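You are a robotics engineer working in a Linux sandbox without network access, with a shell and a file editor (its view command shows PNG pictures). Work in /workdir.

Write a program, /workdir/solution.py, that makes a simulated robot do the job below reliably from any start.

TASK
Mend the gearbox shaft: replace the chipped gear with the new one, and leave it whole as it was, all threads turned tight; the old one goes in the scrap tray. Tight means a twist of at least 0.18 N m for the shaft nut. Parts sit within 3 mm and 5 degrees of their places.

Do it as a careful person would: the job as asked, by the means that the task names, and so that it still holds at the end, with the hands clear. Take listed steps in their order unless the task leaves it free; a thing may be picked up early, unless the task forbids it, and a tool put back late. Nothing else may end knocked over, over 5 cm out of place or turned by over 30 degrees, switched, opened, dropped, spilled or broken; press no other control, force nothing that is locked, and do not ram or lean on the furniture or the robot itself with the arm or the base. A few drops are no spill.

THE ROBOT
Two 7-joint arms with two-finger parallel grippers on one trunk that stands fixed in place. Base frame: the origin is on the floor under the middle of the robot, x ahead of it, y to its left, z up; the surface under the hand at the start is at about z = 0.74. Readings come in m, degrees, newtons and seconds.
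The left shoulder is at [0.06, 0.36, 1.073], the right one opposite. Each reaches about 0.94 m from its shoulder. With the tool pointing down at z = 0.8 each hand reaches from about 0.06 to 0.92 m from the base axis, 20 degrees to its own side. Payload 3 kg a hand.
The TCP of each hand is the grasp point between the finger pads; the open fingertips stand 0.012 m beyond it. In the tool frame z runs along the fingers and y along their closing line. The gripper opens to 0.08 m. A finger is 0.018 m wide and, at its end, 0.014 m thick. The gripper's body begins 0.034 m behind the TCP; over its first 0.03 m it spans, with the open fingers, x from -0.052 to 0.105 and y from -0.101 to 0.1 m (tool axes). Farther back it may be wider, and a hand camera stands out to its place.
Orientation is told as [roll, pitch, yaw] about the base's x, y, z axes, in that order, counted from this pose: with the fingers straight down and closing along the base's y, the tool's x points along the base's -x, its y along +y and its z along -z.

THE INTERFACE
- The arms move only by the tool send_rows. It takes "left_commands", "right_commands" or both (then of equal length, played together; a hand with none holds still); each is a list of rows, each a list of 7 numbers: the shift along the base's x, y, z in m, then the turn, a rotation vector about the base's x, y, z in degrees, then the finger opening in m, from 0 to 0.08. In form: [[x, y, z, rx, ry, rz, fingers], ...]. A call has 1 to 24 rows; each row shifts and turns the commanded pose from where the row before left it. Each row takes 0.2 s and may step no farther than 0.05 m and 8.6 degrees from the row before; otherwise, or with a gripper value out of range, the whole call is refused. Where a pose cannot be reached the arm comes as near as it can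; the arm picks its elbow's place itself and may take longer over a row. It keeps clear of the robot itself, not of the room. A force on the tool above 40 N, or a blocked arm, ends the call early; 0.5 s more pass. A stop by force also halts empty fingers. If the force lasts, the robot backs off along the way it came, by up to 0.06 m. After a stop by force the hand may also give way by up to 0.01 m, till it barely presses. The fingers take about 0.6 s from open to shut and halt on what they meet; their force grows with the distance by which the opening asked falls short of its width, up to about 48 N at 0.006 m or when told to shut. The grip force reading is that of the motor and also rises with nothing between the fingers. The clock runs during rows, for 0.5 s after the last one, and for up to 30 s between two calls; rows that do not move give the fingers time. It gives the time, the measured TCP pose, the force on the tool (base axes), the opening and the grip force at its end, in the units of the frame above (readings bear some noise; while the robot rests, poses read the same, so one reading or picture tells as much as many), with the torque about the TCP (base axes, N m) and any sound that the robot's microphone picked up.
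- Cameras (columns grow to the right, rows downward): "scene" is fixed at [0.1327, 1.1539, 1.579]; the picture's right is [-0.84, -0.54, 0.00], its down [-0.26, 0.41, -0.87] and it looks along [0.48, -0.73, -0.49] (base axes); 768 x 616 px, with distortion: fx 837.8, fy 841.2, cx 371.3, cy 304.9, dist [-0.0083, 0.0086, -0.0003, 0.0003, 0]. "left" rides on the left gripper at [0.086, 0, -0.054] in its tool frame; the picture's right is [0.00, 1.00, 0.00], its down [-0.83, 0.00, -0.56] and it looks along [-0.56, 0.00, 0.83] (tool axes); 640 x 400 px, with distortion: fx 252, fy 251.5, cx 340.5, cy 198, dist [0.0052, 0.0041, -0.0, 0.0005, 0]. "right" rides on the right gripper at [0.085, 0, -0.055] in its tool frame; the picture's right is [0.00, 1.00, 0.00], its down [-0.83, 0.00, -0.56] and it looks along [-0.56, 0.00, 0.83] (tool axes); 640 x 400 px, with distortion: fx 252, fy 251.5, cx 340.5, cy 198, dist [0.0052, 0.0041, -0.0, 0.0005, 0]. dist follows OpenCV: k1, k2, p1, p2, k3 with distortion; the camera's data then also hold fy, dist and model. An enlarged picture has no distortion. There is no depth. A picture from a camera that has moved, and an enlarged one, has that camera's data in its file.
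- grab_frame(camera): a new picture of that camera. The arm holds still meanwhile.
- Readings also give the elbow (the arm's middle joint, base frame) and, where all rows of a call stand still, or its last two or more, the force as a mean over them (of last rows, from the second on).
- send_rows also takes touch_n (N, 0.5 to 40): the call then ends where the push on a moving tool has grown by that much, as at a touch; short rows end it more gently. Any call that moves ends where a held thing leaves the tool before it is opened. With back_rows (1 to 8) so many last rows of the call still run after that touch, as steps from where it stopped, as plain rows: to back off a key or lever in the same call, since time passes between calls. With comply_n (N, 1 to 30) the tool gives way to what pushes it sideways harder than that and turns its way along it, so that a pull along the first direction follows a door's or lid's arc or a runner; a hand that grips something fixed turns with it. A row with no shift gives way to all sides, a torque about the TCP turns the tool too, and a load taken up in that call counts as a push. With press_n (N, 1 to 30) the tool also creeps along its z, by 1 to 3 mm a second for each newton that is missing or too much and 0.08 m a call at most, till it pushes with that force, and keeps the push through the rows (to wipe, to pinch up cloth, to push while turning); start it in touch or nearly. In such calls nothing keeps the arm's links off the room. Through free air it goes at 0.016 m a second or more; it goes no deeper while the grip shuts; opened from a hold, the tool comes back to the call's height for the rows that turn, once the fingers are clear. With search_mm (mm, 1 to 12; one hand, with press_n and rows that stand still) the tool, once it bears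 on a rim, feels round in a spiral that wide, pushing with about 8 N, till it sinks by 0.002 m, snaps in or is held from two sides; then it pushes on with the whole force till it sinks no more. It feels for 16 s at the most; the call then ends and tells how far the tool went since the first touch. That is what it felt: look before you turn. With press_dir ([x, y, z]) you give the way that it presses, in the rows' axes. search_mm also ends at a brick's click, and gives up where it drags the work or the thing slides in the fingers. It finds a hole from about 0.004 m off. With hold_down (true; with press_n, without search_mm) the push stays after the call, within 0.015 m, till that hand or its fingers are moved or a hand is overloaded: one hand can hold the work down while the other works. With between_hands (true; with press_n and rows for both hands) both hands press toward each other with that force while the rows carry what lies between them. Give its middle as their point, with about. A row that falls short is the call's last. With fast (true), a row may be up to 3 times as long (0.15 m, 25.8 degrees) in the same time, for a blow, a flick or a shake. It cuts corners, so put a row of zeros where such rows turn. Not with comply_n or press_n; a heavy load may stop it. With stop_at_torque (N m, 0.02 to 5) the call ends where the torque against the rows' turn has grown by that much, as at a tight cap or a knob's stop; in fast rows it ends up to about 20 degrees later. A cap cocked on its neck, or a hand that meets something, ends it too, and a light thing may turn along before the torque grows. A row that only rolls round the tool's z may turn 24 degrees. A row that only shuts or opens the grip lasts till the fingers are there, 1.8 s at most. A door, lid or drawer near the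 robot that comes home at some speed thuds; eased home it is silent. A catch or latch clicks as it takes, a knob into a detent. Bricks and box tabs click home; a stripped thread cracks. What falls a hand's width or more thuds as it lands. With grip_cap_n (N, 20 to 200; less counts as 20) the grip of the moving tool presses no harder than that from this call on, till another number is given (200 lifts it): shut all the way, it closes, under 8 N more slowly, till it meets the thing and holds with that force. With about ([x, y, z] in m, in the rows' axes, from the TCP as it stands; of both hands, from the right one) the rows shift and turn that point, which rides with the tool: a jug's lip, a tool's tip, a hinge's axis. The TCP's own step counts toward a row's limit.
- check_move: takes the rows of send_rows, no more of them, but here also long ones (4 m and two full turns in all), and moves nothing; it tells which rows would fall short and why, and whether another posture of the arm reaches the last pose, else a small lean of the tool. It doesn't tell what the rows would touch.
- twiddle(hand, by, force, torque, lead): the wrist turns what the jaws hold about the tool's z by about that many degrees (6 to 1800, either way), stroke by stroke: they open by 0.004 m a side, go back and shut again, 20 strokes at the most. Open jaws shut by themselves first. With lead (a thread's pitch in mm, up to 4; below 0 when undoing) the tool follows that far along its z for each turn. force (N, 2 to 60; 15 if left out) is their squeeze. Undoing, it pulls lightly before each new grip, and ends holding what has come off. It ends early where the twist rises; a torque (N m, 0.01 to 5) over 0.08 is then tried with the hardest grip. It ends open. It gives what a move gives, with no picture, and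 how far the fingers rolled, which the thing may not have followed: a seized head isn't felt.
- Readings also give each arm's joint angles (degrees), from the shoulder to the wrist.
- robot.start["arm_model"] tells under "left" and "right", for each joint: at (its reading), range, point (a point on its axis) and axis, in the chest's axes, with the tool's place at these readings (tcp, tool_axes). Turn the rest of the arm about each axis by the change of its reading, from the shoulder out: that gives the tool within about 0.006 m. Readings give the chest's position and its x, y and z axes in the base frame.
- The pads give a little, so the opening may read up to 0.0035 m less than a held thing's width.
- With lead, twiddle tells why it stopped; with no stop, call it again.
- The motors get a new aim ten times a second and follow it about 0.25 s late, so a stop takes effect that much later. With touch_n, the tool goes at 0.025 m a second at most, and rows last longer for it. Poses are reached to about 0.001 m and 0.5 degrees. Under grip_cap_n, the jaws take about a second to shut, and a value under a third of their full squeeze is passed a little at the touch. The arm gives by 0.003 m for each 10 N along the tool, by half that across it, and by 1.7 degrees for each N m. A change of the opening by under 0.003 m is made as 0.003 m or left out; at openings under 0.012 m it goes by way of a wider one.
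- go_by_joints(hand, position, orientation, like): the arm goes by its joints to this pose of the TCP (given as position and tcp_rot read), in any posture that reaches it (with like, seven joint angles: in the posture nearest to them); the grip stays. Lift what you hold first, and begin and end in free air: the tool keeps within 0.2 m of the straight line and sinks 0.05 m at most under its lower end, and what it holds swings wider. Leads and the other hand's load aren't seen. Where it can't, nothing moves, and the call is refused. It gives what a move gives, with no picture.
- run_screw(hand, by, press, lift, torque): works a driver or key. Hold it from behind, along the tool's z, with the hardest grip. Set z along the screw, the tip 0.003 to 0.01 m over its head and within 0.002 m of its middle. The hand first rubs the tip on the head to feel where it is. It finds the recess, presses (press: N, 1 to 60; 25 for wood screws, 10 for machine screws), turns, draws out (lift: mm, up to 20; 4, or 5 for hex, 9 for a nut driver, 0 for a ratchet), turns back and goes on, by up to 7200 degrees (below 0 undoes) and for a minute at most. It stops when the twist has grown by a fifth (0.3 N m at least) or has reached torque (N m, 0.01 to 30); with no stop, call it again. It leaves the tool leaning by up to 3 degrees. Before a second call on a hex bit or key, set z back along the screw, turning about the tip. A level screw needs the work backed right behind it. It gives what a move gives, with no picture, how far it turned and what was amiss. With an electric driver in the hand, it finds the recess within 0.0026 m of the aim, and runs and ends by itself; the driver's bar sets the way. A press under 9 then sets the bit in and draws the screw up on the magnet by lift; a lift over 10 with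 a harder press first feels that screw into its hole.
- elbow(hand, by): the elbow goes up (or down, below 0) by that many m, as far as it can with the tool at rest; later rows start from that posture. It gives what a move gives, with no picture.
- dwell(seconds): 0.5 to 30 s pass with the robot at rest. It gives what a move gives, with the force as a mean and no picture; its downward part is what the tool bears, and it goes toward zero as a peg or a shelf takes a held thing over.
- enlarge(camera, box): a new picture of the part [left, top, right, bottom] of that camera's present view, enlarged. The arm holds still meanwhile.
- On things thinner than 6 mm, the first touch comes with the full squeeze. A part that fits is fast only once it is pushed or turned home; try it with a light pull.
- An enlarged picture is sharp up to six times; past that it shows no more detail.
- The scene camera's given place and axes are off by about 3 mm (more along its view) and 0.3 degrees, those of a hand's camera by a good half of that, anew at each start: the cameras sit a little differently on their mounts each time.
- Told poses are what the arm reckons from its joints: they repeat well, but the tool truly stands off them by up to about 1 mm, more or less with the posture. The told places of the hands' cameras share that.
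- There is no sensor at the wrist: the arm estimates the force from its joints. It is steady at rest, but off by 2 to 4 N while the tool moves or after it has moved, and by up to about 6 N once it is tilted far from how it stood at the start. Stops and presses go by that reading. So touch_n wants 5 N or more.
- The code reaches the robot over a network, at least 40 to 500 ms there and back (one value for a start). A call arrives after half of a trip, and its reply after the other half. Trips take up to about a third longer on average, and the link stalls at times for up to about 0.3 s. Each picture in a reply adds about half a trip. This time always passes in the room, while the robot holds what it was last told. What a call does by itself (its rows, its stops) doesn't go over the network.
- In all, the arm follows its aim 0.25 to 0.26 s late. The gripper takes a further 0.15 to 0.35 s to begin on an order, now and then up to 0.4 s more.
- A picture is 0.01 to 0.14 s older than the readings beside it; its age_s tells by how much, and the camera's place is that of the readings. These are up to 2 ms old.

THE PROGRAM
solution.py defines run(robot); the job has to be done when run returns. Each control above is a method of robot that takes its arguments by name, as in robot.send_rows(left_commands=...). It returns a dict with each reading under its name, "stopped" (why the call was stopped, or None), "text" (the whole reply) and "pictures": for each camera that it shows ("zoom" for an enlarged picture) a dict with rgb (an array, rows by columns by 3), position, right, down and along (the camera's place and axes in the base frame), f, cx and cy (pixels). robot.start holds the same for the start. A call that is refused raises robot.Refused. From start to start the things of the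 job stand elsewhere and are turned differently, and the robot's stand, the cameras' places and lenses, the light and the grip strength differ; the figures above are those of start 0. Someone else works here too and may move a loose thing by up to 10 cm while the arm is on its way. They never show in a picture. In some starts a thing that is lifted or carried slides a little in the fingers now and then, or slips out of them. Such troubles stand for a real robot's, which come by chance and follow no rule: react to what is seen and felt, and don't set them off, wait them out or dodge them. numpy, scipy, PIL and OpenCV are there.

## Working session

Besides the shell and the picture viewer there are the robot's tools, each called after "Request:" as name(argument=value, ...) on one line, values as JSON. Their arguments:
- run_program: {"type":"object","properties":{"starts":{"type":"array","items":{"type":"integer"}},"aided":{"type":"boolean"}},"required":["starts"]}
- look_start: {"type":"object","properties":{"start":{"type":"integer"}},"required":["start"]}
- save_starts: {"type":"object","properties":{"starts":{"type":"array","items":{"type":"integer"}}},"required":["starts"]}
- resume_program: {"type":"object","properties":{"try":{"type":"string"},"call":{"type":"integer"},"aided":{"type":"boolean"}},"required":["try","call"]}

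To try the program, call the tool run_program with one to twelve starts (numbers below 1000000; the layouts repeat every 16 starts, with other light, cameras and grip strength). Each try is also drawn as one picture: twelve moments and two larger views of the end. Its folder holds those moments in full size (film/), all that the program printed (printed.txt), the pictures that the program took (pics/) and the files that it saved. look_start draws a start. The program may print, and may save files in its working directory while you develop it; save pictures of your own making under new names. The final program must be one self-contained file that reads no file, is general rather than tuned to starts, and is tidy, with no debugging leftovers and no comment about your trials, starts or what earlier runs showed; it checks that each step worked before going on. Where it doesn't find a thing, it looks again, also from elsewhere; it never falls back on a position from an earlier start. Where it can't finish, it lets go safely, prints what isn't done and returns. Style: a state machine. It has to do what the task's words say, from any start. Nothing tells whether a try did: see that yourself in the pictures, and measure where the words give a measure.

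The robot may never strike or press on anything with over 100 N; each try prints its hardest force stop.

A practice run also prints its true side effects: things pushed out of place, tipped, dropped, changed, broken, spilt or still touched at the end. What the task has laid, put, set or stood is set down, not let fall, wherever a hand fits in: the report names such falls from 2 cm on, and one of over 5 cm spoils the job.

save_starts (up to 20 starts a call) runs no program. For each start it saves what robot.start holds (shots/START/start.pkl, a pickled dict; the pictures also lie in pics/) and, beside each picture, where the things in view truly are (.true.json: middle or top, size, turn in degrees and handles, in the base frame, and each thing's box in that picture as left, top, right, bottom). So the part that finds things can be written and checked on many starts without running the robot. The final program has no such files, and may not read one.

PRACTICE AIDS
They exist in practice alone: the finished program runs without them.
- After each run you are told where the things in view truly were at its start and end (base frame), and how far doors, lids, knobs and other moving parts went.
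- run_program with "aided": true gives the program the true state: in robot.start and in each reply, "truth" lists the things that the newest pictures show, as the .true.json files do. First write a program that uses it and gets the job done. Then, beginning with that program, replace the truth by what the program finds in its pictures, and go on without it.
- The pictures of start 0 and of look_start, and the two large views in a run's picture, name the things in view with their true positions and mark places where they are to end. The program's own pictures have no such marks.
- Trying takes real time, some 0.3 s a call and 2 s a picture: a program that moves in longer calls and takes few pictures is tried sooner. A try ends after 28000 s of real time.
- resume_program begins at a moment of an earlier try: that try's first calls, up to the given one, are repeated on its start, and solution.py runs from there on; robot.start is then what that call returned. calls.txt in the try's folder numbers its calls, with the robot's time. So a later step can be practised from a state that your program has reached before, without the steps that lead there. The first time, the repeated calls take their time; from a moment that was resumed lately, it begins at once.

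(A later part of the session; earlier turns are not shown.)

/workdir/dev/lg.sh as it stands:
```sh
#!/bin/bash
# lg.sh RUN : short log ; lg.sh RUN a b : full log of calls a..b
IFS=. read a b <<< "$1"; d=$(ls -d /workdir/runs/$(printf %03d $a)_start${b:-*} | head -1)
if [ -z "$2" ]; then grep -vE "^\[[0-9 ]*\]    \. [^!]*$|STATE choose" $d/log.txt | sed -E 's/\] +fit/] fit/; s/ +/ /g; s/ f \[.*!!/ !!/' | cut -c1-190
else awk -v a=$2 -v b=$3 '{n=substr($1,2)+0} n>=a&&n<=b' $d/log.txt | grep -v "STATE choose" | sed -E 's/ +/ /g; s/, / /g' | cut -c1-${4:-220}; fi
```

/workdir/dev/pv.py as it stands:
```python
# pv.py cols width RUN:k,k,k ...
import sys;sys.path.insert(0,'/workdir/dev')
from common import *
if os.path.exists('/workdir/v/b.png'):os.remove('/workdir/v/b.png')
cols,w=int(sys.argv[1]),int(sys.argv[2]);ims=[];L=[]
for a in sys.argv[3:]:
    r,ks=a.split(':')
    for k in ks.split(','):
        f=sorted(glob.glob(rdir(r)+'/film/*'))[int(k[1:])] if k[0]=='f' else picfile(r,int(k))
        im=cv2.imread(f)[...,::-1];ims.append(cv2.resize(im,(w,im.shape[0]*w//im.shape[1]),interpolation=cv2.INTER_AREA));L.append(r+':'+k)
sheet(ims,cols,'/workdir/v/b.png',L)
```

```bash
cd /workdir && for s in 1 2 3 5 6 11 14; do echo "== $s"; dev/lg.sh 26.$s | grep -A8 "left the tool" | grep -E "left the tool|fit.*sup 0.[5-9]|fit.*sup 1" | sed -E 's/ \(left hand\)| \(right hand\)|; the commanded.*|moved \[[^]]*\]//g' | cut -c1-150; done; dev/lg.sh 26.11 | grep -A16 "left the tool" | grep fit | cut -c1-150; python dev/pv.py 3 420 26.14:42,41 26.11:26,27,f11 26.6:f6
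```

```text
== 1
[222 444] . l 6 d [ 0. 0. 184.6] 0.0 p [0.8271 0.3272 0.8984] !! stopped in row 5: the held thing left the tool
[227 449] fit #35 small gear [0.8322 0.3261 0.7567]  yaw -0.0 sup 0.62/0.23 ERR [ 1.2 -0.9 -5.3] yaw -75.0 tilt 0
== 2
[102 198] . l 10 d [-166.7 273.8 0. ] 24.0 p [0.6039 0.4449 0.9404] !! heard: thud stopped in row 10: the held thing left the tool
[107 202] fit #20 ball bearing [0.6171 0.4307 0.7507]  yaw -0.0 sup 0.98/0.96 ERR [ 1.1 0.7 -4.3] yaw -57.0 tilt 0
[109 206] fit #21 synchro hub [0.7706 0.1707 0.8755]  yaw 0.0 sup 0.80/0.61 ERR [0.6 0.7 0.5] yaw -90.0 tilt 0
[242 455] . l 6 d [ 0. 0. 182.6] 0.0 p [0.782 0.5947 0.8673] !! stopped in row 4: the held thing left the tool
[246 460] fit #41 synchro hub [0.7758 0.5921 0.756 ]  yaw -0.0 sup 0.51/0.14 ERR [-0.2 2.1 -2. ] yaw -56.0 tilt 0
[247 460] fit #42 synchro hub [0.7765 0.5905 0.7566]  yaw -0.0 sup 0.81/0.62 ERR [ 0.5 0.5 -1.4] yaw -56.0 tilt 0
== 3
[79 155] . l 24 d [ 20.2 189. 7.3] -163.0 p [0.78 0.217 0.9311] !! heard: thud stopped in row 7: the held thing left the tool
[88 173] fit #15 shaft nut [0.8111 0.2815 0.7505]  yaw 35.7 sup 0.88/0.62 ERR [ 1.1 1.5 -2.5] yaw -144.0 tilt 0
[95 191] . l 6 d [ 0. 0. 29.5] 0.0 p [0.7699 0.1705 0.94 ] !! stopped in row 6: the held thing left the tool
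[177 362] . r 6 d [ 0. 0. 183.6] 0.0 p [0.6932 0.0382 0.8748] !! stopped in row 4: the held thing left the tool
[183 374] fit #24 chipped gear [0.6963 0.0432 0.7613]  yaw 4.8 sup 0.75/0.61 ERR [ 1.3 0.2 -0.7] yaw -104.0 tilt 0
[187 387] fit #25 chipped gear [0.6939 0.041 0.7619]  yaw 4.8 sup 0.89/0.79 ERR [-1.1 -2. -0.1] yaw -104.0 tilt 0
== 5
[95 188] . l 5 d [ 0. 0. -143.5] 0.0 p [0.6358 0.3847 0.8294] !! heard: thud stopped in row 4: the held thing left the tool
[100 195] fit #16 ball bearing [0.6386 0.3839 0.7497]  yaw -0.0 sup 0.64/0.29 ERR [ 1.6 -0.1 -5.3] yaw -60.0 tilt 0
== 6
[154 352] . l 7 d [ -74.2 -203.1 0. ] -17.0 p [ 0.6936 -0.029 0.94 ] !! heard: thud stopped in row 7: the held thing left the tool
== 11
[167 336] . r 6 d [ 0. 0. 181.4] 0.0 p [ 0.6931 -0.0494 0.9399] !! heard: thud stopped in row 6: the held thing left the tool
[174 346] fit #27 chipped gear [ 0.7623 -0.0287 0.7535]  yaw 6.4 sup 0.61/0.41 
== 14
[103 208] . l 8 d [ 10.1 266.3 0. ] 19.0 p [0.8362 0.297 0.9397] !! heard: thud stopped in row 6: the held thing left the tool
[108 213] fit #20 ball bearing [0.82 0.2619 0.7516]  yaw 0.0 sup 1.00/1.00 ERR [-0. -0.1 -3.4] yaw -70.0 tilt 0
[110 216] fit #21 synchro hub [0.8198 0.1195 0.8749]  yaw -0.0 sup 0.85/0.70 ERR [-0.2 -0.5 -0.1] yaw -90.0 tilt 0
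[172 346] fit #25 chipped gear [0.6634 0.0638 0.7298] moved [-29.7 113.2 -42.5] yaw 1.6 sup 0.39/0.39 
[173 346] fit #26 chipped gear [0.6659 0.0529 0.7732] moved [-0.6 0.2 0.9] yaw 1.5 sup 0.45/0.12 
[173 346] fit #26 chipped gear [ 0.7622 -0.0289 0.7563] moved [ 69.1 20.5 -16. ] yaw 6.4 sup 0.43/0.21 
[174 346] fit #27 chipped gear [ 0.7623 -0.0287 0.7535] moved [ 2.9 0.9 -18.8] yaw 6.4 sup 0.61/0.41 
[177 354] fit #28 chipped gear [ 0.7611 -0.0288 0.7611] moved [ 0.3 0.4 -1.2] yaw -0.0 sup 0.32/0.20 
[181 361] fit #29 chipped gear [0.6577 0.0626 0.728 ] moved [-103.1 91.7 -44.3] yaw 11.2 sup 0.39/0.30 
[182 361] fit #30 chipped gear [0.6619 0.0584 0.7487] moved [ -6.3 5.2 -23.6] yaw 11.2 sup 0.60/0.20 
[182 361] fit #30 chipped gear [ 0.7602 -0.0289 0.7689] moved [-0.6 0.2 -3.4] yaw 1.6 sup 0.29/0.23 
```

View /workdir/v/b.png

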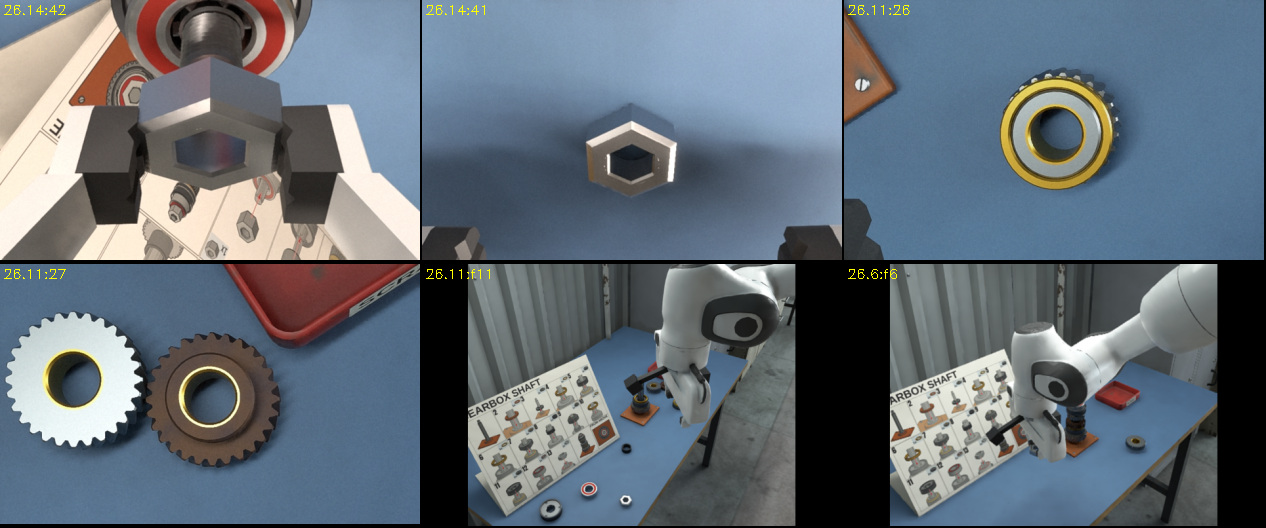

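```bash
cd /workdir && F='s/ \(left hand\)| \(right hand\)|; the commanded.*|moved \[[^]]*\]//g'; dev/lg.sh 26.1 | grep -B1 "not where" | grep fit| sed -E "$F"; dev/lg.sh 26.2 | grep -B1 "not where" | grep fit| sed -E "$F"; dev/lg.sh 26.5 | grep -B3 -A8 "not where" | sed -E "$F" | cut -c1-140; dev/lg.sh 26.6 | grep -A22 "left the tool" | grep -E "fit|STATE" | sed -E "$F" | cut -c1-140;  grep -h "now lies" runs/00[2-9]*/printed.txt runs/01[0-3]*/printed.txt | head -2 | cut -c1-400; python dev/pv.py 3 420 26.6:26,27,f10
```

```text
[283 550] fit #45 shaft nut [0.6802 0.4143 0.7529]  yaw 45.0 sup 0.54/0.29 ERR [ 0.2 -0.7 -0.1] yaw 45.0 tilt 0
[291 563] fit #48 shaft nut [0.6801 0.4142 0.7527]  yaw 44.7 sup 0.50/0.21 ERR [ 0.1 -0.8 -0.3] yaw 45.0 tilt 0
[299 577] fit #51 shaft nut [0.6797 0.4143 0.7526]  yaw 44.8 sup 0.52/0.23 ERR [-0.3 -0.7 -0.4] yaw 45.0 tilt 0
[250 464] fit #43 synchro hub [0.7976 0.572 0.7633]  yaw -0.0 sup 0.03/0.00 ERR [-28.4 -82. 5.3] yaw -58.0 tilt 0
[177 346] fit #28 chipped gear [ 0.819 -0.1316 0.7634]  yaw 1.6 sup 0.62/0.34 ERR [-2. -0.6 -2.6] yaw -87.0 tilt 0
[177 346] STATE fetch new gear
[181 360] fit #29 new gear [0.9046 0.0913 0.7681]  yaw 8.0 sup 0.07/0.04 ERR [ -4.4 -26.7 6.1] yaw -108.0 tilt 0
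[181 360] SETBACK the new gear is not where it was
[181 360] STATE recover new gear
[183 365] STATE search new gear
[185 367] fit #30 new gear [0.9089 0.117 0.7679]  yaw 0.0 sup 0.24/0.00 ERR [-0.1 -1. 5.9] yaw -108.0 tilt 0
[186 367] fit #31 new gear [0.9102 0.1175 0.7614]  yaw 0.0 sup 0.96/0.93 ERR [ 1.2 -0.5 -0.6] yaw -108.0 tilt 0
[186 367] STATE fetch new gear
[186 367] STATE drag new gear
[186 367] SETBACK the new gear is out of reach
[186 367] STATE recover new gear
[154 352] STATE recover chipped gear
[156 355] STATE search chipped gear
[158 357] fit #24 chipped gear [0.7302 0.0028 0.7589]  yaw -0.0 sup 0.28/0.21 ERR [ 0.2 -0.2 -3.1] yaw -99.0 tilt 0
[159 357] fit #25 chipped gear [0.7288 0.0028 0.7572]  yaw 3.2 sup 0.44/0.43 ERR [-1.2 -0.2 -4.8] yaw -99.0 tilt 0
[159 357] fit #25 chipped gear [ 0.7784 -0.0905 0.7803]  yaw 11.2 sup 0.08/0.00 ERR [ 48.4 -93.5 18.3] yaw -99.0 tilt 0
[159 357] fit #25 chipped gear [0.7277 0.0232 0.7689]  yaw 4.8 sup 0.08/0.05 ERR [-2.3 20.2 6.9] yaw -99.0 tilt 0
[161 363] fit #26 chipped gear [0.7296 0.0021 0.7592]  yaw -0.0 sup 0.26/0.21 ERR [-0.4 -0.9 -2.8] yaw -99.0 tilt 0
[162 363] fit #27 chipped gear [0.7288 0.0028 0.7647]  yaw 1.6 sup 0.60/0.23 ERR [-1.2 -0.2 2.7] yaw -99.0 tilt 0
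[162 363] fit #27 chipped gear [0.7801 0.1193 0.7796]  yaw 11.2 sup 0.09/0.00 ERR [ 50.1 116.3 17.6] yaw -99.0 tilt 0
[162 363] fit #27 chipped gear [0.7443 0.1149 0.7642]  yaw 4.8 sup 0.10/0.09 ERR [ 14.3 111.9 2.2] yaw -99.0 tilt 0
[164 370] fit #28 chipped gear [0.7425 0.013 0.7517]  yaw -0.0 sup 0.12/0.09 ERR [ 12.5 10. -10.3] yaw -99.0 tilt 0
[164 370] fit #28 chipped gear [ 0.741 -0.0088 0.7602]  yaw 6.3 sup 0.05/0.00 ERR [ 11. -11.8 -1.8] yaw -99.0 tilt 0
[164 370] fit #28 chipped gear [0.8063 0.1139 0.7822]  yaw 11.2 sup 0.12/0.07 ERR [ 76.3 110.9 20.2] yaw -99.0 tilt 0
[166 377] fit #29 chipped gear [ 0.7825 -0.0943 0.7701]  yaw 9.6 sup 0.09/0.00 ERR [ 52.5 -97.3 8.1] yaw -99.0 tilt 0
[166 377] fit #29 chipped gear [ 0.7816 -0.1689 0.7521]  yaw 4.8 sup 0.07/0.00 ERR [ 51.6 -171.9 -9.9] yaw -99.0 tilt 0
[166 377] fit #29 chipped gear [ 0.7597 -0.1136 0.7909]  yaw 3.3 sup 0.09/0.07 ERR [ 29.7 -116.6 28.9] yaw -99.0 tilt 0
[168 384] fit #30 chipped gear [0.7441 0.1282 0.7766]  yaw 11.2 sup 0.09/0.02 ERR [ 14.1 125.2 14.6] yaw -99.0 tilt 0
[168 384] fit #30 chipped gear [0.761 0.1705 0.7707]  yaw 4.8 sup 0.09/0.04 ERR [ 31. 167.5 8.7] yaw -99.0 tilt 0
[168 384] fit #30 chipped gear [0.7441 0.2013 0.769 ]  yaw 6.4 sup 0.12/0.00 ERR [ 14.1 198.3 7. ] yaw -99.0 tilt 0
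[171 395] fit #31 chipped gear [ 0.7888 -0.0989 0.7844]  yaw 3.2 sup 0.07/0.00 ERR [ 58.8 -101.9 22.4] yaw -99.0 tilt 0
[171 395] fit #31 chipped gear [ 0.8467 -0.1695 0.7695]  yaw 9.6 sup 0.11/0.00 ERR [ 116.7 -172.5 7.5] yaw -99.0 tilt 0
[103.2]  p[0.6205 0.2997 0.7545] e[ 0.5 -0.3  9.5] re[ 0.1  0.2 -0.1] f[ 0.4 -0.5  1.2] t[ 0.06  0.07 -0.05] o0.0294 g35.1 q[   9.   35.   -2.  122.    3.   23. -176.] stopped in row 8 (left hand): the force on the tool changed by as much as was asked; the commanded pose now lies on the row's line, as far along as the tool got ["stopped in row 8 (left hand): the force on the tool changed by as muc
```

```bash
cd /workdir && ls && wc -l src/*.py && cat src/10_base.py src/15_parts.py src/20_view.py
```

```text
__pycache__
build.sh
dev
pics
runs
shots
solution.py
src
start0
v
   53 src/10_base.py
   59 src/15_parts.py
   41 src/20_view.py
   94 src/22_fit.py
   72 src/24_table.py
   96 src/30_kin.py
  129 src/35_arm.py
  597 src/40_job.py
 1141 total
"""Replace the chipped gear on the gearbox shaft.

The nut and the parts above the chipped gear are taken off and set down on the table, the chipped
gear goes into the scrap tray, and the stack is built up again on the new gear. Job is the state
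machine; the classes before it see (View, Table), plan (Kinematics) and move (Arm).
Lengths are in metres, angles in degrees, places in the base frame.
"""
from dataclasses import dataclass

import cv2
import numpy as np
from scipy import ndimage, optimize
from scipy.spatial.transform import Rotation

TABLE = 0.74
UP = np.array([0.0, 0.0, 1.0])
FINGERS_DOWN = np.diag([-1.0, 1.0, -1.0])


# ---------------------------------------------------------------------------------- geometry

def norm(v):
    return np.linalg.norm(v, axis=-1)


def wrap(angle, period=360.0):
    return (angle + period / 2) % period - period / 2


def turn(axis, angle):
    """Rotation matrix (or a stack of them) about a unit axis."""
    return Rotation.from_rotvec(np.multiply.outer(np.radians(angle), axis)).as_matrix()


def heading(azimuth):
    """Level unit vector (or a stack of them)."""
    a = np.radians(azimuth)
    return np.stack([np.cos(a), np.sin(a), np.zeros_like(a)], -1)


def bearing_of(v):
    return np.degrees(np.arctan2(v[..., 1], v[..., 0]))


def at_height(p, z):
    return np.array([p[0], p[1], z])


def attitude(azimuth, tilt):
    """Tool axes: the fingers lean from straight down toward the azimuth, the camera on top."""
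    return turn(UP, azimuth) @ turn([0, 1, 0], -np.asarray(tilt)) @ turn(UP, 180) @ FINGERS_DOWN


# ------------------------------------------------------------------------------------- parts

RED, BRASS, BLUE, LIGHT, ANY = range(5)


@dataclass(frozen=True)
class Rim:
    """An edge that a part shows from above: outward across it a tone rises (1), falls (-1) or may do either."""
    radius: float
    tone: int
    sign: int
    below: float = 0.0      # under the part's top
    wall: float = 0.0       # depth of a wall of like tone under it: outer above 0, inner below 0
    hexagon: bool = False
    teeth: float = 0.0      # depth of the 28 teeth of a gear
    vague: bool = False     # its size changes with the light, so it tells the middle only


@dataclass(eq=False)
class Part:
    name: str
    width: float            # between the jaws
    height: float
    seat: float             # of its top over the table when it is on the shaft
    tips: float             # of the fingertips over its foot when it is gripped
    rims: tuple
    place: str = "shaft"    # or "hand", "table", "tray", "unknown"
    top: np.ndarray = None
    yaw: float = 0.0

    @property
    def gape(self):
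        return self.width + 0.02

    def grip_offset(self, azimuth, tilt):
        """From the middle of the part's top to the TCP."""
        lean = np.radians(tilt)
        rise = self.tips - self.height + 0.012 * np.cos(lean) + 0.009 * np.sin(lean)
        return np.multiply.outer(rise, UP) - 0.006 * np.sin(lean)[..., None] * heading(azimuth)


def make_parts():
    """The parts in the order in which they come off, and the new gear."""
    bush, teeth = Rim(0.0131, BRASS, -1, vague=True), Rim(0.02972, ANY, 0, teeth=0.00277)
    return [
        Part("shaft nut", 0.030, 0.013, 0.161, 0.0027,
             (Rim(0.0132, LIGHT, 0, hexagon=True), Rim(0.015, LIGHT, 0, 0.0012, hexagon=True),
              Rim(0.00805, LIGHT, 0, hexagon=True))),
        Part("ball bearing", 0.047, 0.015, 0.147, 0.0045, (Rim(0.02025, RED, -1), Rim(0.0152, RED, 1))),
        Part("synchro hub", 0.059, 0.018, 0.135, 0.003,
             (Rim(0.0257, LIGHT, -1, 0.001, -0.002), Rim(0.0126, LIGHT, 1, 0.003))),
        Part("small gear", 0.053, 0.0222, 0.120, 0.002, (bush, Rim(0.02465, BRASS, -1, 0.0005, 0.007))),
        Part("spacer", 0.032, 0.014, 0.098, 0.002,
             (Rim(0.016, LIGHT, 1, 0.0005, 0.013), Rim(0.0116, LIGHT, -1, 0.001, -0.012))),
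        Part("chipped gear", 0.060, 0.0223, 0.0837, 0.0066, (bush, teeth)),
        Part("new gear", 0.060, 0.0223, 0.0837, 0.0066, (bush, teeth), "unknown"),
    ]


# ------------------------------------------------------------------------------------ seeing

class View:
    """A picture with its camera."""

    def __init__(self, picture, shift=0.0):
        self.rgb = picture["rgb"].astype(np.float32)
        self.size = np.array(self.rgb.shape[1::-1])
        self.eye = np.array(picture["position"]) + shift
        self.axes = np.array([picture["right"], picture["down"], picture["along"]]).T
        self.focus = np.array([picture["f"], picture.get("fy", picture["f"])])
        self.middle = np.array([picture["cx"], picture["cy"]])
        self.bend = picture.get("dist", (0.0, 0.0))[:2]

    def project(self, points):
        local = (points - self.eye) @ self.axes
        flat = local[..., :2] / np.maximum(local[..., 2:], 1e-3)
        r2 = np.minimum((flat ** 2).sum(-1, keepdims=True), 4.0)
        return self.middle + self.focus * flat * (1 + self.bend[0] * r2 + self.bend[1] * r2 ** 2)

    def onto(self, point, z):
        """Where the line of sight through the point has that height."""
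        return self.eye + (point - self.eye) * (z - self.eye[2]) / (point[..., 2:] - self.eye[2])

    def sample(self, points):
        """Colours at a grid of points, and which of the points are in the picture."""
        pixels = self.project(points).astype(np.float32)
        seen = ((pixels >= 1) & (pixels <= self.size - 2)).all(-1)
        return cv2.remap(self.rgb, pixels, None, cv2.INTER_LINEAR, borderMode=cv2.BORDER_REPLICATE), seen


def grid(low, high, step, z):
    """Points of a level plane; x runs along the first index, y along the second."""
    x, y = np.meshgrid(np.arange(low[0], high[0], step), np.arange(low[1], high[1], step), indexing="ij")
    return np.stack([x, y, np.full_like(x, z)], -1)


def chroma(rgb):
    return (rgb + 3) / (rgb.sum(-1, keepdims=True) + 9)
```

```bash
cd /workdir && cat src/22_fit.py src/24_table.py
```

```text
def tones(rgb):
    """How red, brassy, blue and light each pixel is."""
    r, g, b = np.moveaxis(chroma(rgb), -1, 0)
    return np.stack([r - g, g - b, b - r, 0.25 * np.log(rgb.mean(-1) + 10)], -1)


@dataclass
class Sighting:
    """Where the middle of a part's top was seen, its turn, and the share of its rims that showed."""
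    top: np.ndarray
    yaw: float = 0.0
    support: float = 0.0
    weakest: float = 0.0    # the same share for the rim that showed least


def outline(rims, top, yaw, eye):
    """Points round each rim as seen from the eye, and their outward normals."""
    angles = np.arange(56) * 360 / 56
    points, normals = [], []
    for rim in rims:
        skew = wrap(angles, 60) * rim.hexagon
        radius = rim.radius / np.cos(np.radians(skew)) - rim.teeth * (np.arange(56) % 2)
        normal = heading(yaw + angles - skew)
        point = top - rim.below * UP + heading(yaw + angles) * radius[:, None]
        wall_shows = rim.wall * ((eye - point) * normal).sum(-1) > 0
        points.append(point - abs(rim.wall) * wall_shows[:, None] * UP)
        normals.append(normal)
    return np.array(points), np.array(normals)


def match_outline(view, rims, top, span, yaws, avoid):
    """The best place for the rims within a span of the given top, at its height."""
    step = 0.0005
    inner, outer = int(span / step), int(0.05 / step)
    half = (inner + outer) * step
    plane = grid(top - half, top + half + step / 2, step, top[2])
    centres = plane[outer:-outer, outer:-outer]
    rgb, seen = view.sample(plane)
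    plan = cv2.GaussianBlur(tones(rgb), (0, 0), 1.2)
    slope = np.stack(np.gradient(plan, axis=(0, 1)), -1) * seen[..., None, None]
    slope = np.concatenate([slope, np.take_along_axis(slope, norm(slope).argmax(2)[..., None, None], 2)], 2)
    slope = np.moveaxis(slope / (norm(slope)[..., None] + 0.008), 2, 0).copy()
    best = Sighting(top, support=-1.0)
    for yaw in yaws:
        points, normals = outline(rims, top, yaw, view.eye)
        cells = np.clip(np.rint((view.onto(points, top[2]) - top)[..., :2] / step).astype(int) + outer, 0, 2 * outer)
        score = np.zeros((2 * inner + 1, 2 * inner + 1))
        for rim, rim_cells, rim_normals in zip(rims, cells[:, ::2], normals[:, ::2]):
            for (i, j), normal in zip(rim_cells, rim_normals):
                rise = slope[rim.tone, i:i + 2 * inner + 1, j:j + 2 * inner + 1] @ np.float32(normal[:2])
                score += rise * rim.sign if rim.sign else abs(rise)
        for place in avoid:
            score[norm(centres - view.onto(place, top[2])) < 0.02] = 0
        if score.max() > best.support:
            best = Sighting(centres.reshape(-1, 3)[score.argmax()], yaw, score.max())
    return best


def edge_marks(view, rims, points, normals, reach):
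    """The sharpest fitting edge within reach of each point, and whether it is a distinct one."""
    offsets = np.arange(-reach - 0.0004, reach + 0.00041, 0.00005)
    marks, distinct = [], []
    for rim, point, normal in zip(rims, points, normals):
        rgb, seen = view.sample(point[:, None] + offsets[:, None] * normal[:, None])
        rise = ndimage.gaussian_filter1d(tones(rgb), 3, axis=1, order=1)[:, 8:-8]
        rise = np.dstack([rise, abs(rise).max(2)])[..., rim.tone]
        rise = rise * rim.sign if rim.sign else abs(rise)
        marks.append(point + offsets[8 + rise.argmax(1), None] * normal)
        distinct.append((rise.max(1) > 0.003) & seen.all(1))
    return np.array(marks), np.array(distinct)


def fit_outline(view, rims, top, span=0.01, heights=(0.0,), yaw=None, avoid=()):
    """Find a level part near the given top and fit its rims to the edges in the picture."""
    def misses(state, marks, distinct, before):
        points, normals = outline(rims, state[:3], state[3], view.eye)
        gaps = ((view.onto(marks, points[..., 2:]) - points) * normals).sum(-1) - state[4] * vague
        return np.r_[1000 * (gaps * distinct).ravel(), 0.03 * (state - before) / scales]

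    yaws = np.arange(0, 60, 7.5) if rims[-1].hexagon else np.arange(0, 12, 1.6) if rims[-1].teeth else [0.0]
    matches = [match_outline(view, rims, top + h * UP, span, yaws if yaw is None else [yaw], avoid) for h in heights]
    found = max(matches, key=lambda s: s.support)
    vague, scales = np.array([[rim.vague] for rim in rims]), np.array([0.001, 0.001, 0.001, 1, 0.0002])
    state = np.r_[found.top, found.yaw, 0.0]
    for reach in (0.0012, 0.0008, 0.0006):
        points, normals = outline(rims, state[:3], state[3], view.eye)
        marks, distinct = edge_marks(view, rims, points + normals * state[4] * vague[..., None], normals, reach)
        result = optimize.least_squares(misses, state, args=(marks, distinct, state), loss="cauchy",
                                        f_scale=250 * reach, x_scale=scales)
        state = result.x
    shown = (distinct & (abs(result.fun[:-5]).reshape(distinct.shape) < 0.3)).mean(1)
    return Sighting(state[:3], state[3], shown.mean(), shown.min())


def hub_yaw(view, top):
    """The turn of the hub, from its three dark keys."""
    angles = np.arange(0, 360, 0.5)
    rgb, _ = view.sample(top - 0.003 * UP + heading(angles)[:, None] * np.linspace(0.0218, 0.0235, 5)[:, None])
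    light = tones(rgb)[..., LIGHT].mean(1)
    dip = ndimage.uniform_filter1d(light, 60, mode="wrap") - ndimage.uniform_filter1d(light, 29, mode="wrap")
    return angles[dip.reshape(3, -1).sum(0).argmax()]


def plan_tones(view, points):
    """Tones at the points, with the camera's colour cast taken out by the table's blue."""
    rgb, seen = view.sample(points)
    blue = tones(rgb)[..., BLUE]
    if seen.sum() > 100 and np.percentile(blue[seen], 90) > 0.06:
        bare = seen & (blue > 0.75 * np.percentile(blue[seen], 90))
        rgb = rgb * np.float32([95, 126, 157] / np.median(rgb[bare], axis=0))
    return tones(rgb) * seen[..., None], seen


def find_tray(view, near):
    """The corners of the red tray's rim, if the picture shows it."""
    points = grid(near - 0.4, near + 0.4, 0.002, TABLE + 0.03)
    plan, _ = plan_tones(view, points)
    red = ndimage.binary_closing((plan[..., RED] > 0.1) & (plan[..., BRASS] < 0.2 * plan[..., RED]), iterations=2)
    labels, count = ndimage.label(red)
    for label in 1 + np.argsort(-ndimage.sum(red, labels, np.arange(1, count + 1)))[:3]:
        box = cv2.minAreaRect(np.float32(points[labels == label][:, :2]))
        if 0.1 < min(box[1]) and max(box[1]) < 0.17 and (labels == label).sum() > 1500:
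            return np.c_[cv2.boxPoints(box), np.full(4, TABLE + 0.03)]
    return None


class Table:
    """A plan of the table top, from several pictures."""
    STEP = 0.005

    def __init__(self, views):
        self.points = grid((0.4, -0.9), (1.1, 0.9), self.STEP, TABLE)
        plans, seen = (np.array(column) for column in zip(*(plan_tones(view, self.points) for view in views)))
        blue = (plans[..., BLUE] > 0.1) & (plans[..., LIGHT] > 1.03)
        labels, _ = ndimage.label(ndimage.binary_opening(blue.sum(0) >= 2, iterations=2))
        self.bare = labels == np.bincount(labels[labels > 0], minlength=2)[1:].argmax() + 1
        orange = (plans[..., RED] > 0.08) & (plans[..., BRASS] > 0.25 * plans[..., RED])
        self.orange = orange.sum(0) / np.maximum(seen.sum(0), 1)

    def plates(self):
        """The likeliest places of the shaft's orange foot plate."""
        near, wide = (ndimage.uniform_filter(self.bare * 1.0, n) * n * n for n in (27, 39))
        score = ndimage.uniform_filter(self.orange, 23) * (wide - near)
        for _ in range(3):
            best = self.points.reshape(-1, 3)[score.argmax()]
            score[norm(self.points - best) < 0.08] = 0
            yield best

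    def clear(self, centre, radius):
        """Take a thing off the plan that is known by itself; the table's edge stays where it is."""
        hull = cv2.fillConvexPoly(np.zeros(self.bare.shape), cv2.convexHull(np.argwhere(self.bare.T)), 1)
        self.bare |= (norm((self.points - centre)[..., :2]) < radius) & (hull > 0)

    def margin(self, places):
        """How far the bare table extends round each of the places."""
        extent = ndimage.distance_transform_edt(self.bare) * self.STEP
        return ndimage.map_coordinates(extent, (np.atleast_2d(places) - self.points[0, 0])[:, :2].T / self.STEP, order=1)

    def posts(self):
        """What else stands on the table, such as the leaflet, taken to rise steeply from its outline."""
        hidden = ~self.bare & np.maximum.accumulate(self.bare, axis=0)
        depth = ndimage.distance_transform_edt(hidden)[::3, ::3] * self.STEP
        edge = (depth > 0.006) & (depth < 0.13)
        return [(x, y, 0.008, TABLE + 2.2 * d) for (x, y, _), d in zip(self.points[::3, ::3][edge], depth[edge])]
```

```bash
cd /workdir && cat src/30_kin.py src/35_arm.py
```

```text
# ---------------------------------------------------------------------------------- planning

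class Kinematics:
    """One arm's joints and the room that its links take, for many poses at once."""

    def __init__(self, start, hand):
        model, chest = start["arm_model"][hand], np.array(start["chest position"])
        self.side = 1 if hand == "left" else -1
        self.zero = np.array(model["at"])
        self.low, self.high = np.array(model["range"]).T + [[3], [-3]]
        self.low[3] = 38    # the elbow stays a little bent
        self.points = np.array(model["point"]) + chest
        self.axes = np.array(model["axis"]) / norm(np.array(model["axis"]))[:, None]
        self.tcp, self.tool = np.array(model["tcp"]) + chest, np.array(model["tool_axes"]).T
        self.shoulder = self.points[0]
        self.links, self.centres, self.radii = (np.array(column) for column in zip(*self.hull()))

    def hull(self):
        """Balls that cover forearm, wrist and gripper body: link, centre, radius."""
        wrist, along = self.points[5], self.tool[:, 2]
        inward = -self.side * self.axes[5]
        back = self.axes[4] * np.sign(self.axes[4] @ (self.points[3] - wrist))
        last = self.tcp - 0.207 * along
        balls = [(3, self.points[3], 0.1), (5, wrist, 0.055), (5, (wrist + last) / 2, 0.055),
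                 (5, last + 0.012 * along, 0.052), (5, last - 0.035 * along, 0.052)]
        balls += [(4, wrist + a * inward + b * back, r) for a, b, r in (
            (0.05, 0, 0.056), (0.08, 0, 0.053), (0.085, 0.05, 0.04), (0.08, 0.1, 0.036),
            (0.06, 0.15, 0.04), (0.02, 0.2, 0.06), (0, 0.26, 0.06))]
        body = [((0, 0, -0.125), 0.046), ((0, 0, -0.155), 0.046), ((0, 0.07, -0.125), 0.024),
                ((0, -0.07, -0.125), 0.024), ((0.093, 0, -0.064), 0.021), ((0.06, 0, -0.078), 0.012),
                ((-0.039, 0, -0.066), 0.019), ((-0.039, 0, -0.085), 0.019)]
        body += [((0, y, -0.053), 0.0195) for y in np.linspace(-0.085, 0.085, 9)]
        body += [((0, y, -0.08), 0.025) for y in np.linspace(-0.08, 0.08, 7)]
        return balls + [(6, self.tcp + self.tool @ centre, r) for centre, r in body]

    def bearing(self, position):
        return bearing_of(position - self.shoulder)

    def reach(self, position):
        return norm((position - self.shoulder)[..., :2])

    def frames(self, joints):
        """How each link is turned and shifted from where the model has it."""
        turns, shifts = [np.tile(np.eye(3), (len(joints), 1, 1))], [np.zeros((len(joints), 3))]
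        for point, axis, angle in zip(self.points, self.axes, (joints - self.zero).T):
            step = turn(axis, angle)
            shifts.append(shifts[-1] + np.einsum("nij,nj->ni", turns[-1], point - step @ point))
            turns.append(turns[-1] @ step)
        return np.stack(turns[1:], 1), np.stack(shifts[1:], 1)

    def solve(self, positions, attitudes, joints):
        """Postures near the given ones for these poses, and which poses are reached."""
        for _ in range(25):
            turns, shifts = self.frames(joints)
            tcp = turns[:, 6] @ self.tcp + shifts[:, 6]
            twist = Rotation.from_matrix(attitudes @ (turns[:, 6] @ self.tool).transpose(0, 2, 1)).as_rotvec()
            error = np.c_[positions - tcp, 0.2 * twist]
            axes = np.einsum("nkij,kj->nki", turns, self.axes)
            levers = tcp[:, None] - np.einsum("nkij,kj->nki", turns, self.points) - shifts
            jacobian = np.concatenate([np.cross(axes, levers), 0.2 * axes], 2)
            for _ in range(2):
                damped = jacobian.transpose(0, 2, 1) @ jacobian + 1e-4 * np.eye(6)
                step = np.degrees(jacobian @ np.linalg.solve(damped, error[..., None]))[..., 0]
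                at_end = (joints <= self.low) & (step < 0) | (joints >= self.high) & (step > 0)
                jacobian = jacobian * ~at_end[..., None]
            step *= 15 / np.maximum(abs(step).max(1, keepdims=True), 15)
            joints = np.clip(joints + step, self.low, self.high)
        return joints, norm(error) < 0.0005

    def room(self, positions, azimuths, tilts, opening, posts):
        """For each pose, the least gap to the posts (x, y, radius, top); -1 where it is out of reach."""
        attitudes, bearings = attitude(azimuths, tilts), self.bearing(positions)
        seeds = np.tile([0.0, 60, 0, 80, 0, 20, 0], (len(positions), 1))
        seeds[:, 0], seeds[:, 6] = -self.side * bearings, self.side * (azimuths - bearings) - 180
        fingers = np.array([(0, side * (opening / 2 + out), z, r) for side in (1, -1) for out, z, r in (
            (0.006, 0.003, 0.01), (0.01, -0.012, 0.012), (0.014, -0.026, 0.014))])
        gap = self.gap(positions[:, None] + fingers[:, :3] @ attitudes.transpose(0, 2, 1), fingers[:, 3], posts)
        joints, reached = self.solve(positions, attitudes, seeds)
        # The arm eases its last joint away from its end by swinging the elbow, so allow for both.
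        eased = joints + np.clip(-152 - joints[:, 6:], 0, 25) * [0.2, 0, -0.5, 0, -0.9, 0, 1]
        for posture in joints, self.solve(positions, attitudes, eased)[0]:
            turns, shifts = self.frames(posture)
            balls = np.einsum("nkij,kj->nki", turns[:, self.links], self.centres) + shifts[:, self.links]
            gap = np.minimum(gap, self.gap(balls, self.radii, posts))
            gap = np.minimum(gap, (balls[..., 2] - self.radii - TABLE)[:, self.links < 6].min(1))
        return np.where(reached, gap, -1.0)

    @staticmethod
    def gap(balls, radii, posts):
        least = np.full(len(balls), 1.0)
        for x, y, radius, top in posts:
            aside = np.maximum(np.hypot(balls[..., 0] - x, balls[..., 1] - y) - radius, 0)
            least = np.minimum(least, (np.hypot(aside, np.maximum(balls[..., 2] - top, 0)) - radii).min(1))
        return least


# ------------------------------------------------------------------------------------ moving

class Setback(Exception):
    """A step did not work."""


class Arm:
    """One arm with its camera. Its aim is a position, an azimuth and a tilt; see attitude()."""
    CRUISE = TABLE + 0.2    # what the hand holds passes over the shaft

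    def __init__(self, robot, hand):
        self.robot, self.hand = robot, hand
        self.model = Kinematics(robot.start, hand)
        self.side = self.model.side
        self.read(robot.start)
        self.aim, self.aim_axes = self.position, self.axes
        self.azimuth, self.tilt, self.jaws = 180.0 * self.side, 0.0, 0.08
        self.lens = View(robot.start["pictures"][hand])
        self.mount = self.axes.T @ (self.lens.eye - self.position), self.axes.T @ self.lens.axes
        self.mount_error = np.zeros(3)

    def read(self, reply):
        self.position = np.array(reply[f"{self.hand}_position"])
        self.axes = Rotation.from_euler("xyz", reply[f"{self.hand}_tcp_rot"], degrees=True).as_matrix() @ FINGERS_DOWN
        self.force = np.array(reply[f"{self.hand}_ft_force"])
        self.twist = reply[f"{self.hand}_wrist_torque"][2]
        self.opening = reply[f"{self.hand}_opening"]

    def follow(self, path, **options):
        """Play waypoints (position, azimuth, tilt, jaws), one a row. False if the robot stopped short."""
        for first in range(0, len(path), 24):
            rows, leg = [], path[first:first + 24]
            for position, azimuth, tilt, jaws in leg:
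                axes = attitude(azimuth, tilt)
                rotation = Rotation.from_matrix(axes @ self.aim_axes.T).as_rotvec(degrees=True)
                rows.append([float(v) for v in (*(position - self.aim), *rotation, min(jaws, 0.08))])
                self.aim, self.aim_axes = position, axes
            reply = self.robot.send_rows(**{f"{self.hand}_commands": rows}, **options)
            self.read(reply)
            _, self.azimuth, self.tilt, self.jaws = leg[-1]
            if reply["stopped"] or "out of reach" in reply["text"]:
                self.take_stand(leg, plumb=reply["stopped"] and not np.any(np.array(rows)[:, :2]))
                return False
        return True

    def take_stand(self, leg, plumb):
        """After a stop the next row starts from where the tool has got to."""
        if plumb and norm((self.position - self.aim)[:2]) < 0.002:
            self.aim = at_height(self.aim, self.position[2])
        else:
            self.aim = self.position
        if np.abs(self.axes - self.aim_axes).max() > 0.02:
            _, passed, self.tilt, _ = min(leg, key=lambda w: np.abs(attitude(w[1], w[2]) - self.axes).sum())
            self.azimuth = passed + wrap(bearing_of(self.axes[:, 0]) - passed)
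            self.aim_axes = self.axes

    def move(self, position=None, azimuth=None, tilt=None, jaws=None, step=0.035, **options):
        """Go there in an arc about the shoulder."""
        def polar(p):
            return np.array([self.model.bearing(p), self.model.reach(p), p[2]])

        goal = [now if new is None else new for now, new in zip(
            (self.aim, self.azimuth, self.tilt, self.jaws), (position, azimuth, tilt, jaws))]
        start, end = np.r_[polar(self.aim), self.azimuth, self.tilt], np.r_[polar(goal[0]), goal[1:3]]
        count = int(max(norm(goal[0] - self.aim) / step, norm((end - start)[3:]) / 7)) + 1
        path = [(at_height(self.model.shoulder + reach * heading(bearing), z), azimuth, tilt, goal[3])
                for bearing, reach, z, azimuth, tilt in np.linspace(start, end, count + 1)[1:]]
        if not np.any((goal[0] - self.aim)[:2]):
            path = [(at_height(self.aim, p[2]), *rest) for p, *rest in path]
        return self.follow(path, **options)

    def to_height(self, z, **options):
        return self.move(at_height(self.aim, z), **options)

    def travel(self, position, azimuth, tilt, jaws=None):
        """Rise clear of everything and go to the position, or to cruising height above it."""
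        if self.aim[2] < self.CRUISE - 0.015 and not self.to_height(self.CRUISE):
            raise Setback("the hand could not rise")
        if not self.move(at_height(position, max(position[2], self.CRUISE)), azimuth, tilt, jaws):
            raise Setback("the arm stopped on its way")

    def feel_down(self, z, force=8, step=0.003):
        """Sink to the height or until something holds the tool up; returns how far above it that is."""
        stop = None
        while not self.to_height(z, step=step, touch_n=force):
            if self.position[2] < z + 0.006 or stop is not None and stop - self.position[2] < 0.001:
                break
            stop = self.position[2]
        return self.position[2] - z

    def settle(self, place):
        """Take out what the tool still stands off the place."""
        if norm(place - self.position) > 0.0008:
            self.move(self.aim + place - self.position)

    def let_go(self, jaws):
        """Open the fingers, after taking off any push up or down."""
        easy = at_height(self.aim, self.position[2])
        self.follow([(easy, self.azimuth, self.tilt, opening) for opening in (self.jaws, jaws)])

    def roll(self, angle, rise, jaws):
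        """Waypoints that set the jaws and then turn the upright tool about itself."""
        shares = np.linspace(0, 1, int(abs(angle) / 22) + 2)
        return [(self.aim + share * rise * UP, self.azimuth + share * angle, 0.0, jaws) for share in shares]

    def rest(self):
        place = at_height(self.model.shoulder + 0.46 * heading(15.0 * self.side), TABLE + 0.36)
        if norm(self.aim - place) > 0.01:
            self.travel(place, 45.0 * self.side, 0.0)

    def overlook(self, point):
        """Bring the camera high above a point of the table, looking straight down."""
        bearing, reach = self.model.bearing(point), np.clip(self.model.reach(point) - 0.04, 0.5, 0.78)
        self.travel(at_height(self.model.shoulder + reach * heading(bearing), TABLE + 0.32), bearing, 34.0)

    def frame(self):
        return View(self.robot.grab_frame(camera=self.hand)["pictures"][self.hand], self.axes @ self.mount_error)

    def look(self, centre, radius):
        """An enlarged picture of a level circle."""
        self.lens.eye = self.position + self.axes @ (self.mount[0] + self.mount_error)
        self.lens.axes = self.axes @ self.mount[1]
        pixels = self.lens.project(centre + radius * heading(np.arange(0, 360, 15.0)))
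        low = np.clip(pixels.min(0), 0, self.lens.size - 60)
        high = np.clip(pixels.max(0), low + 50, self.lens.size)
        reply = self.robot.enlarge(camera=self.hand, box=[int(v) for v in (*low, *high)])
        return View(reply["pictures"]["zoom"], self.axes @ self.mount_error)
```

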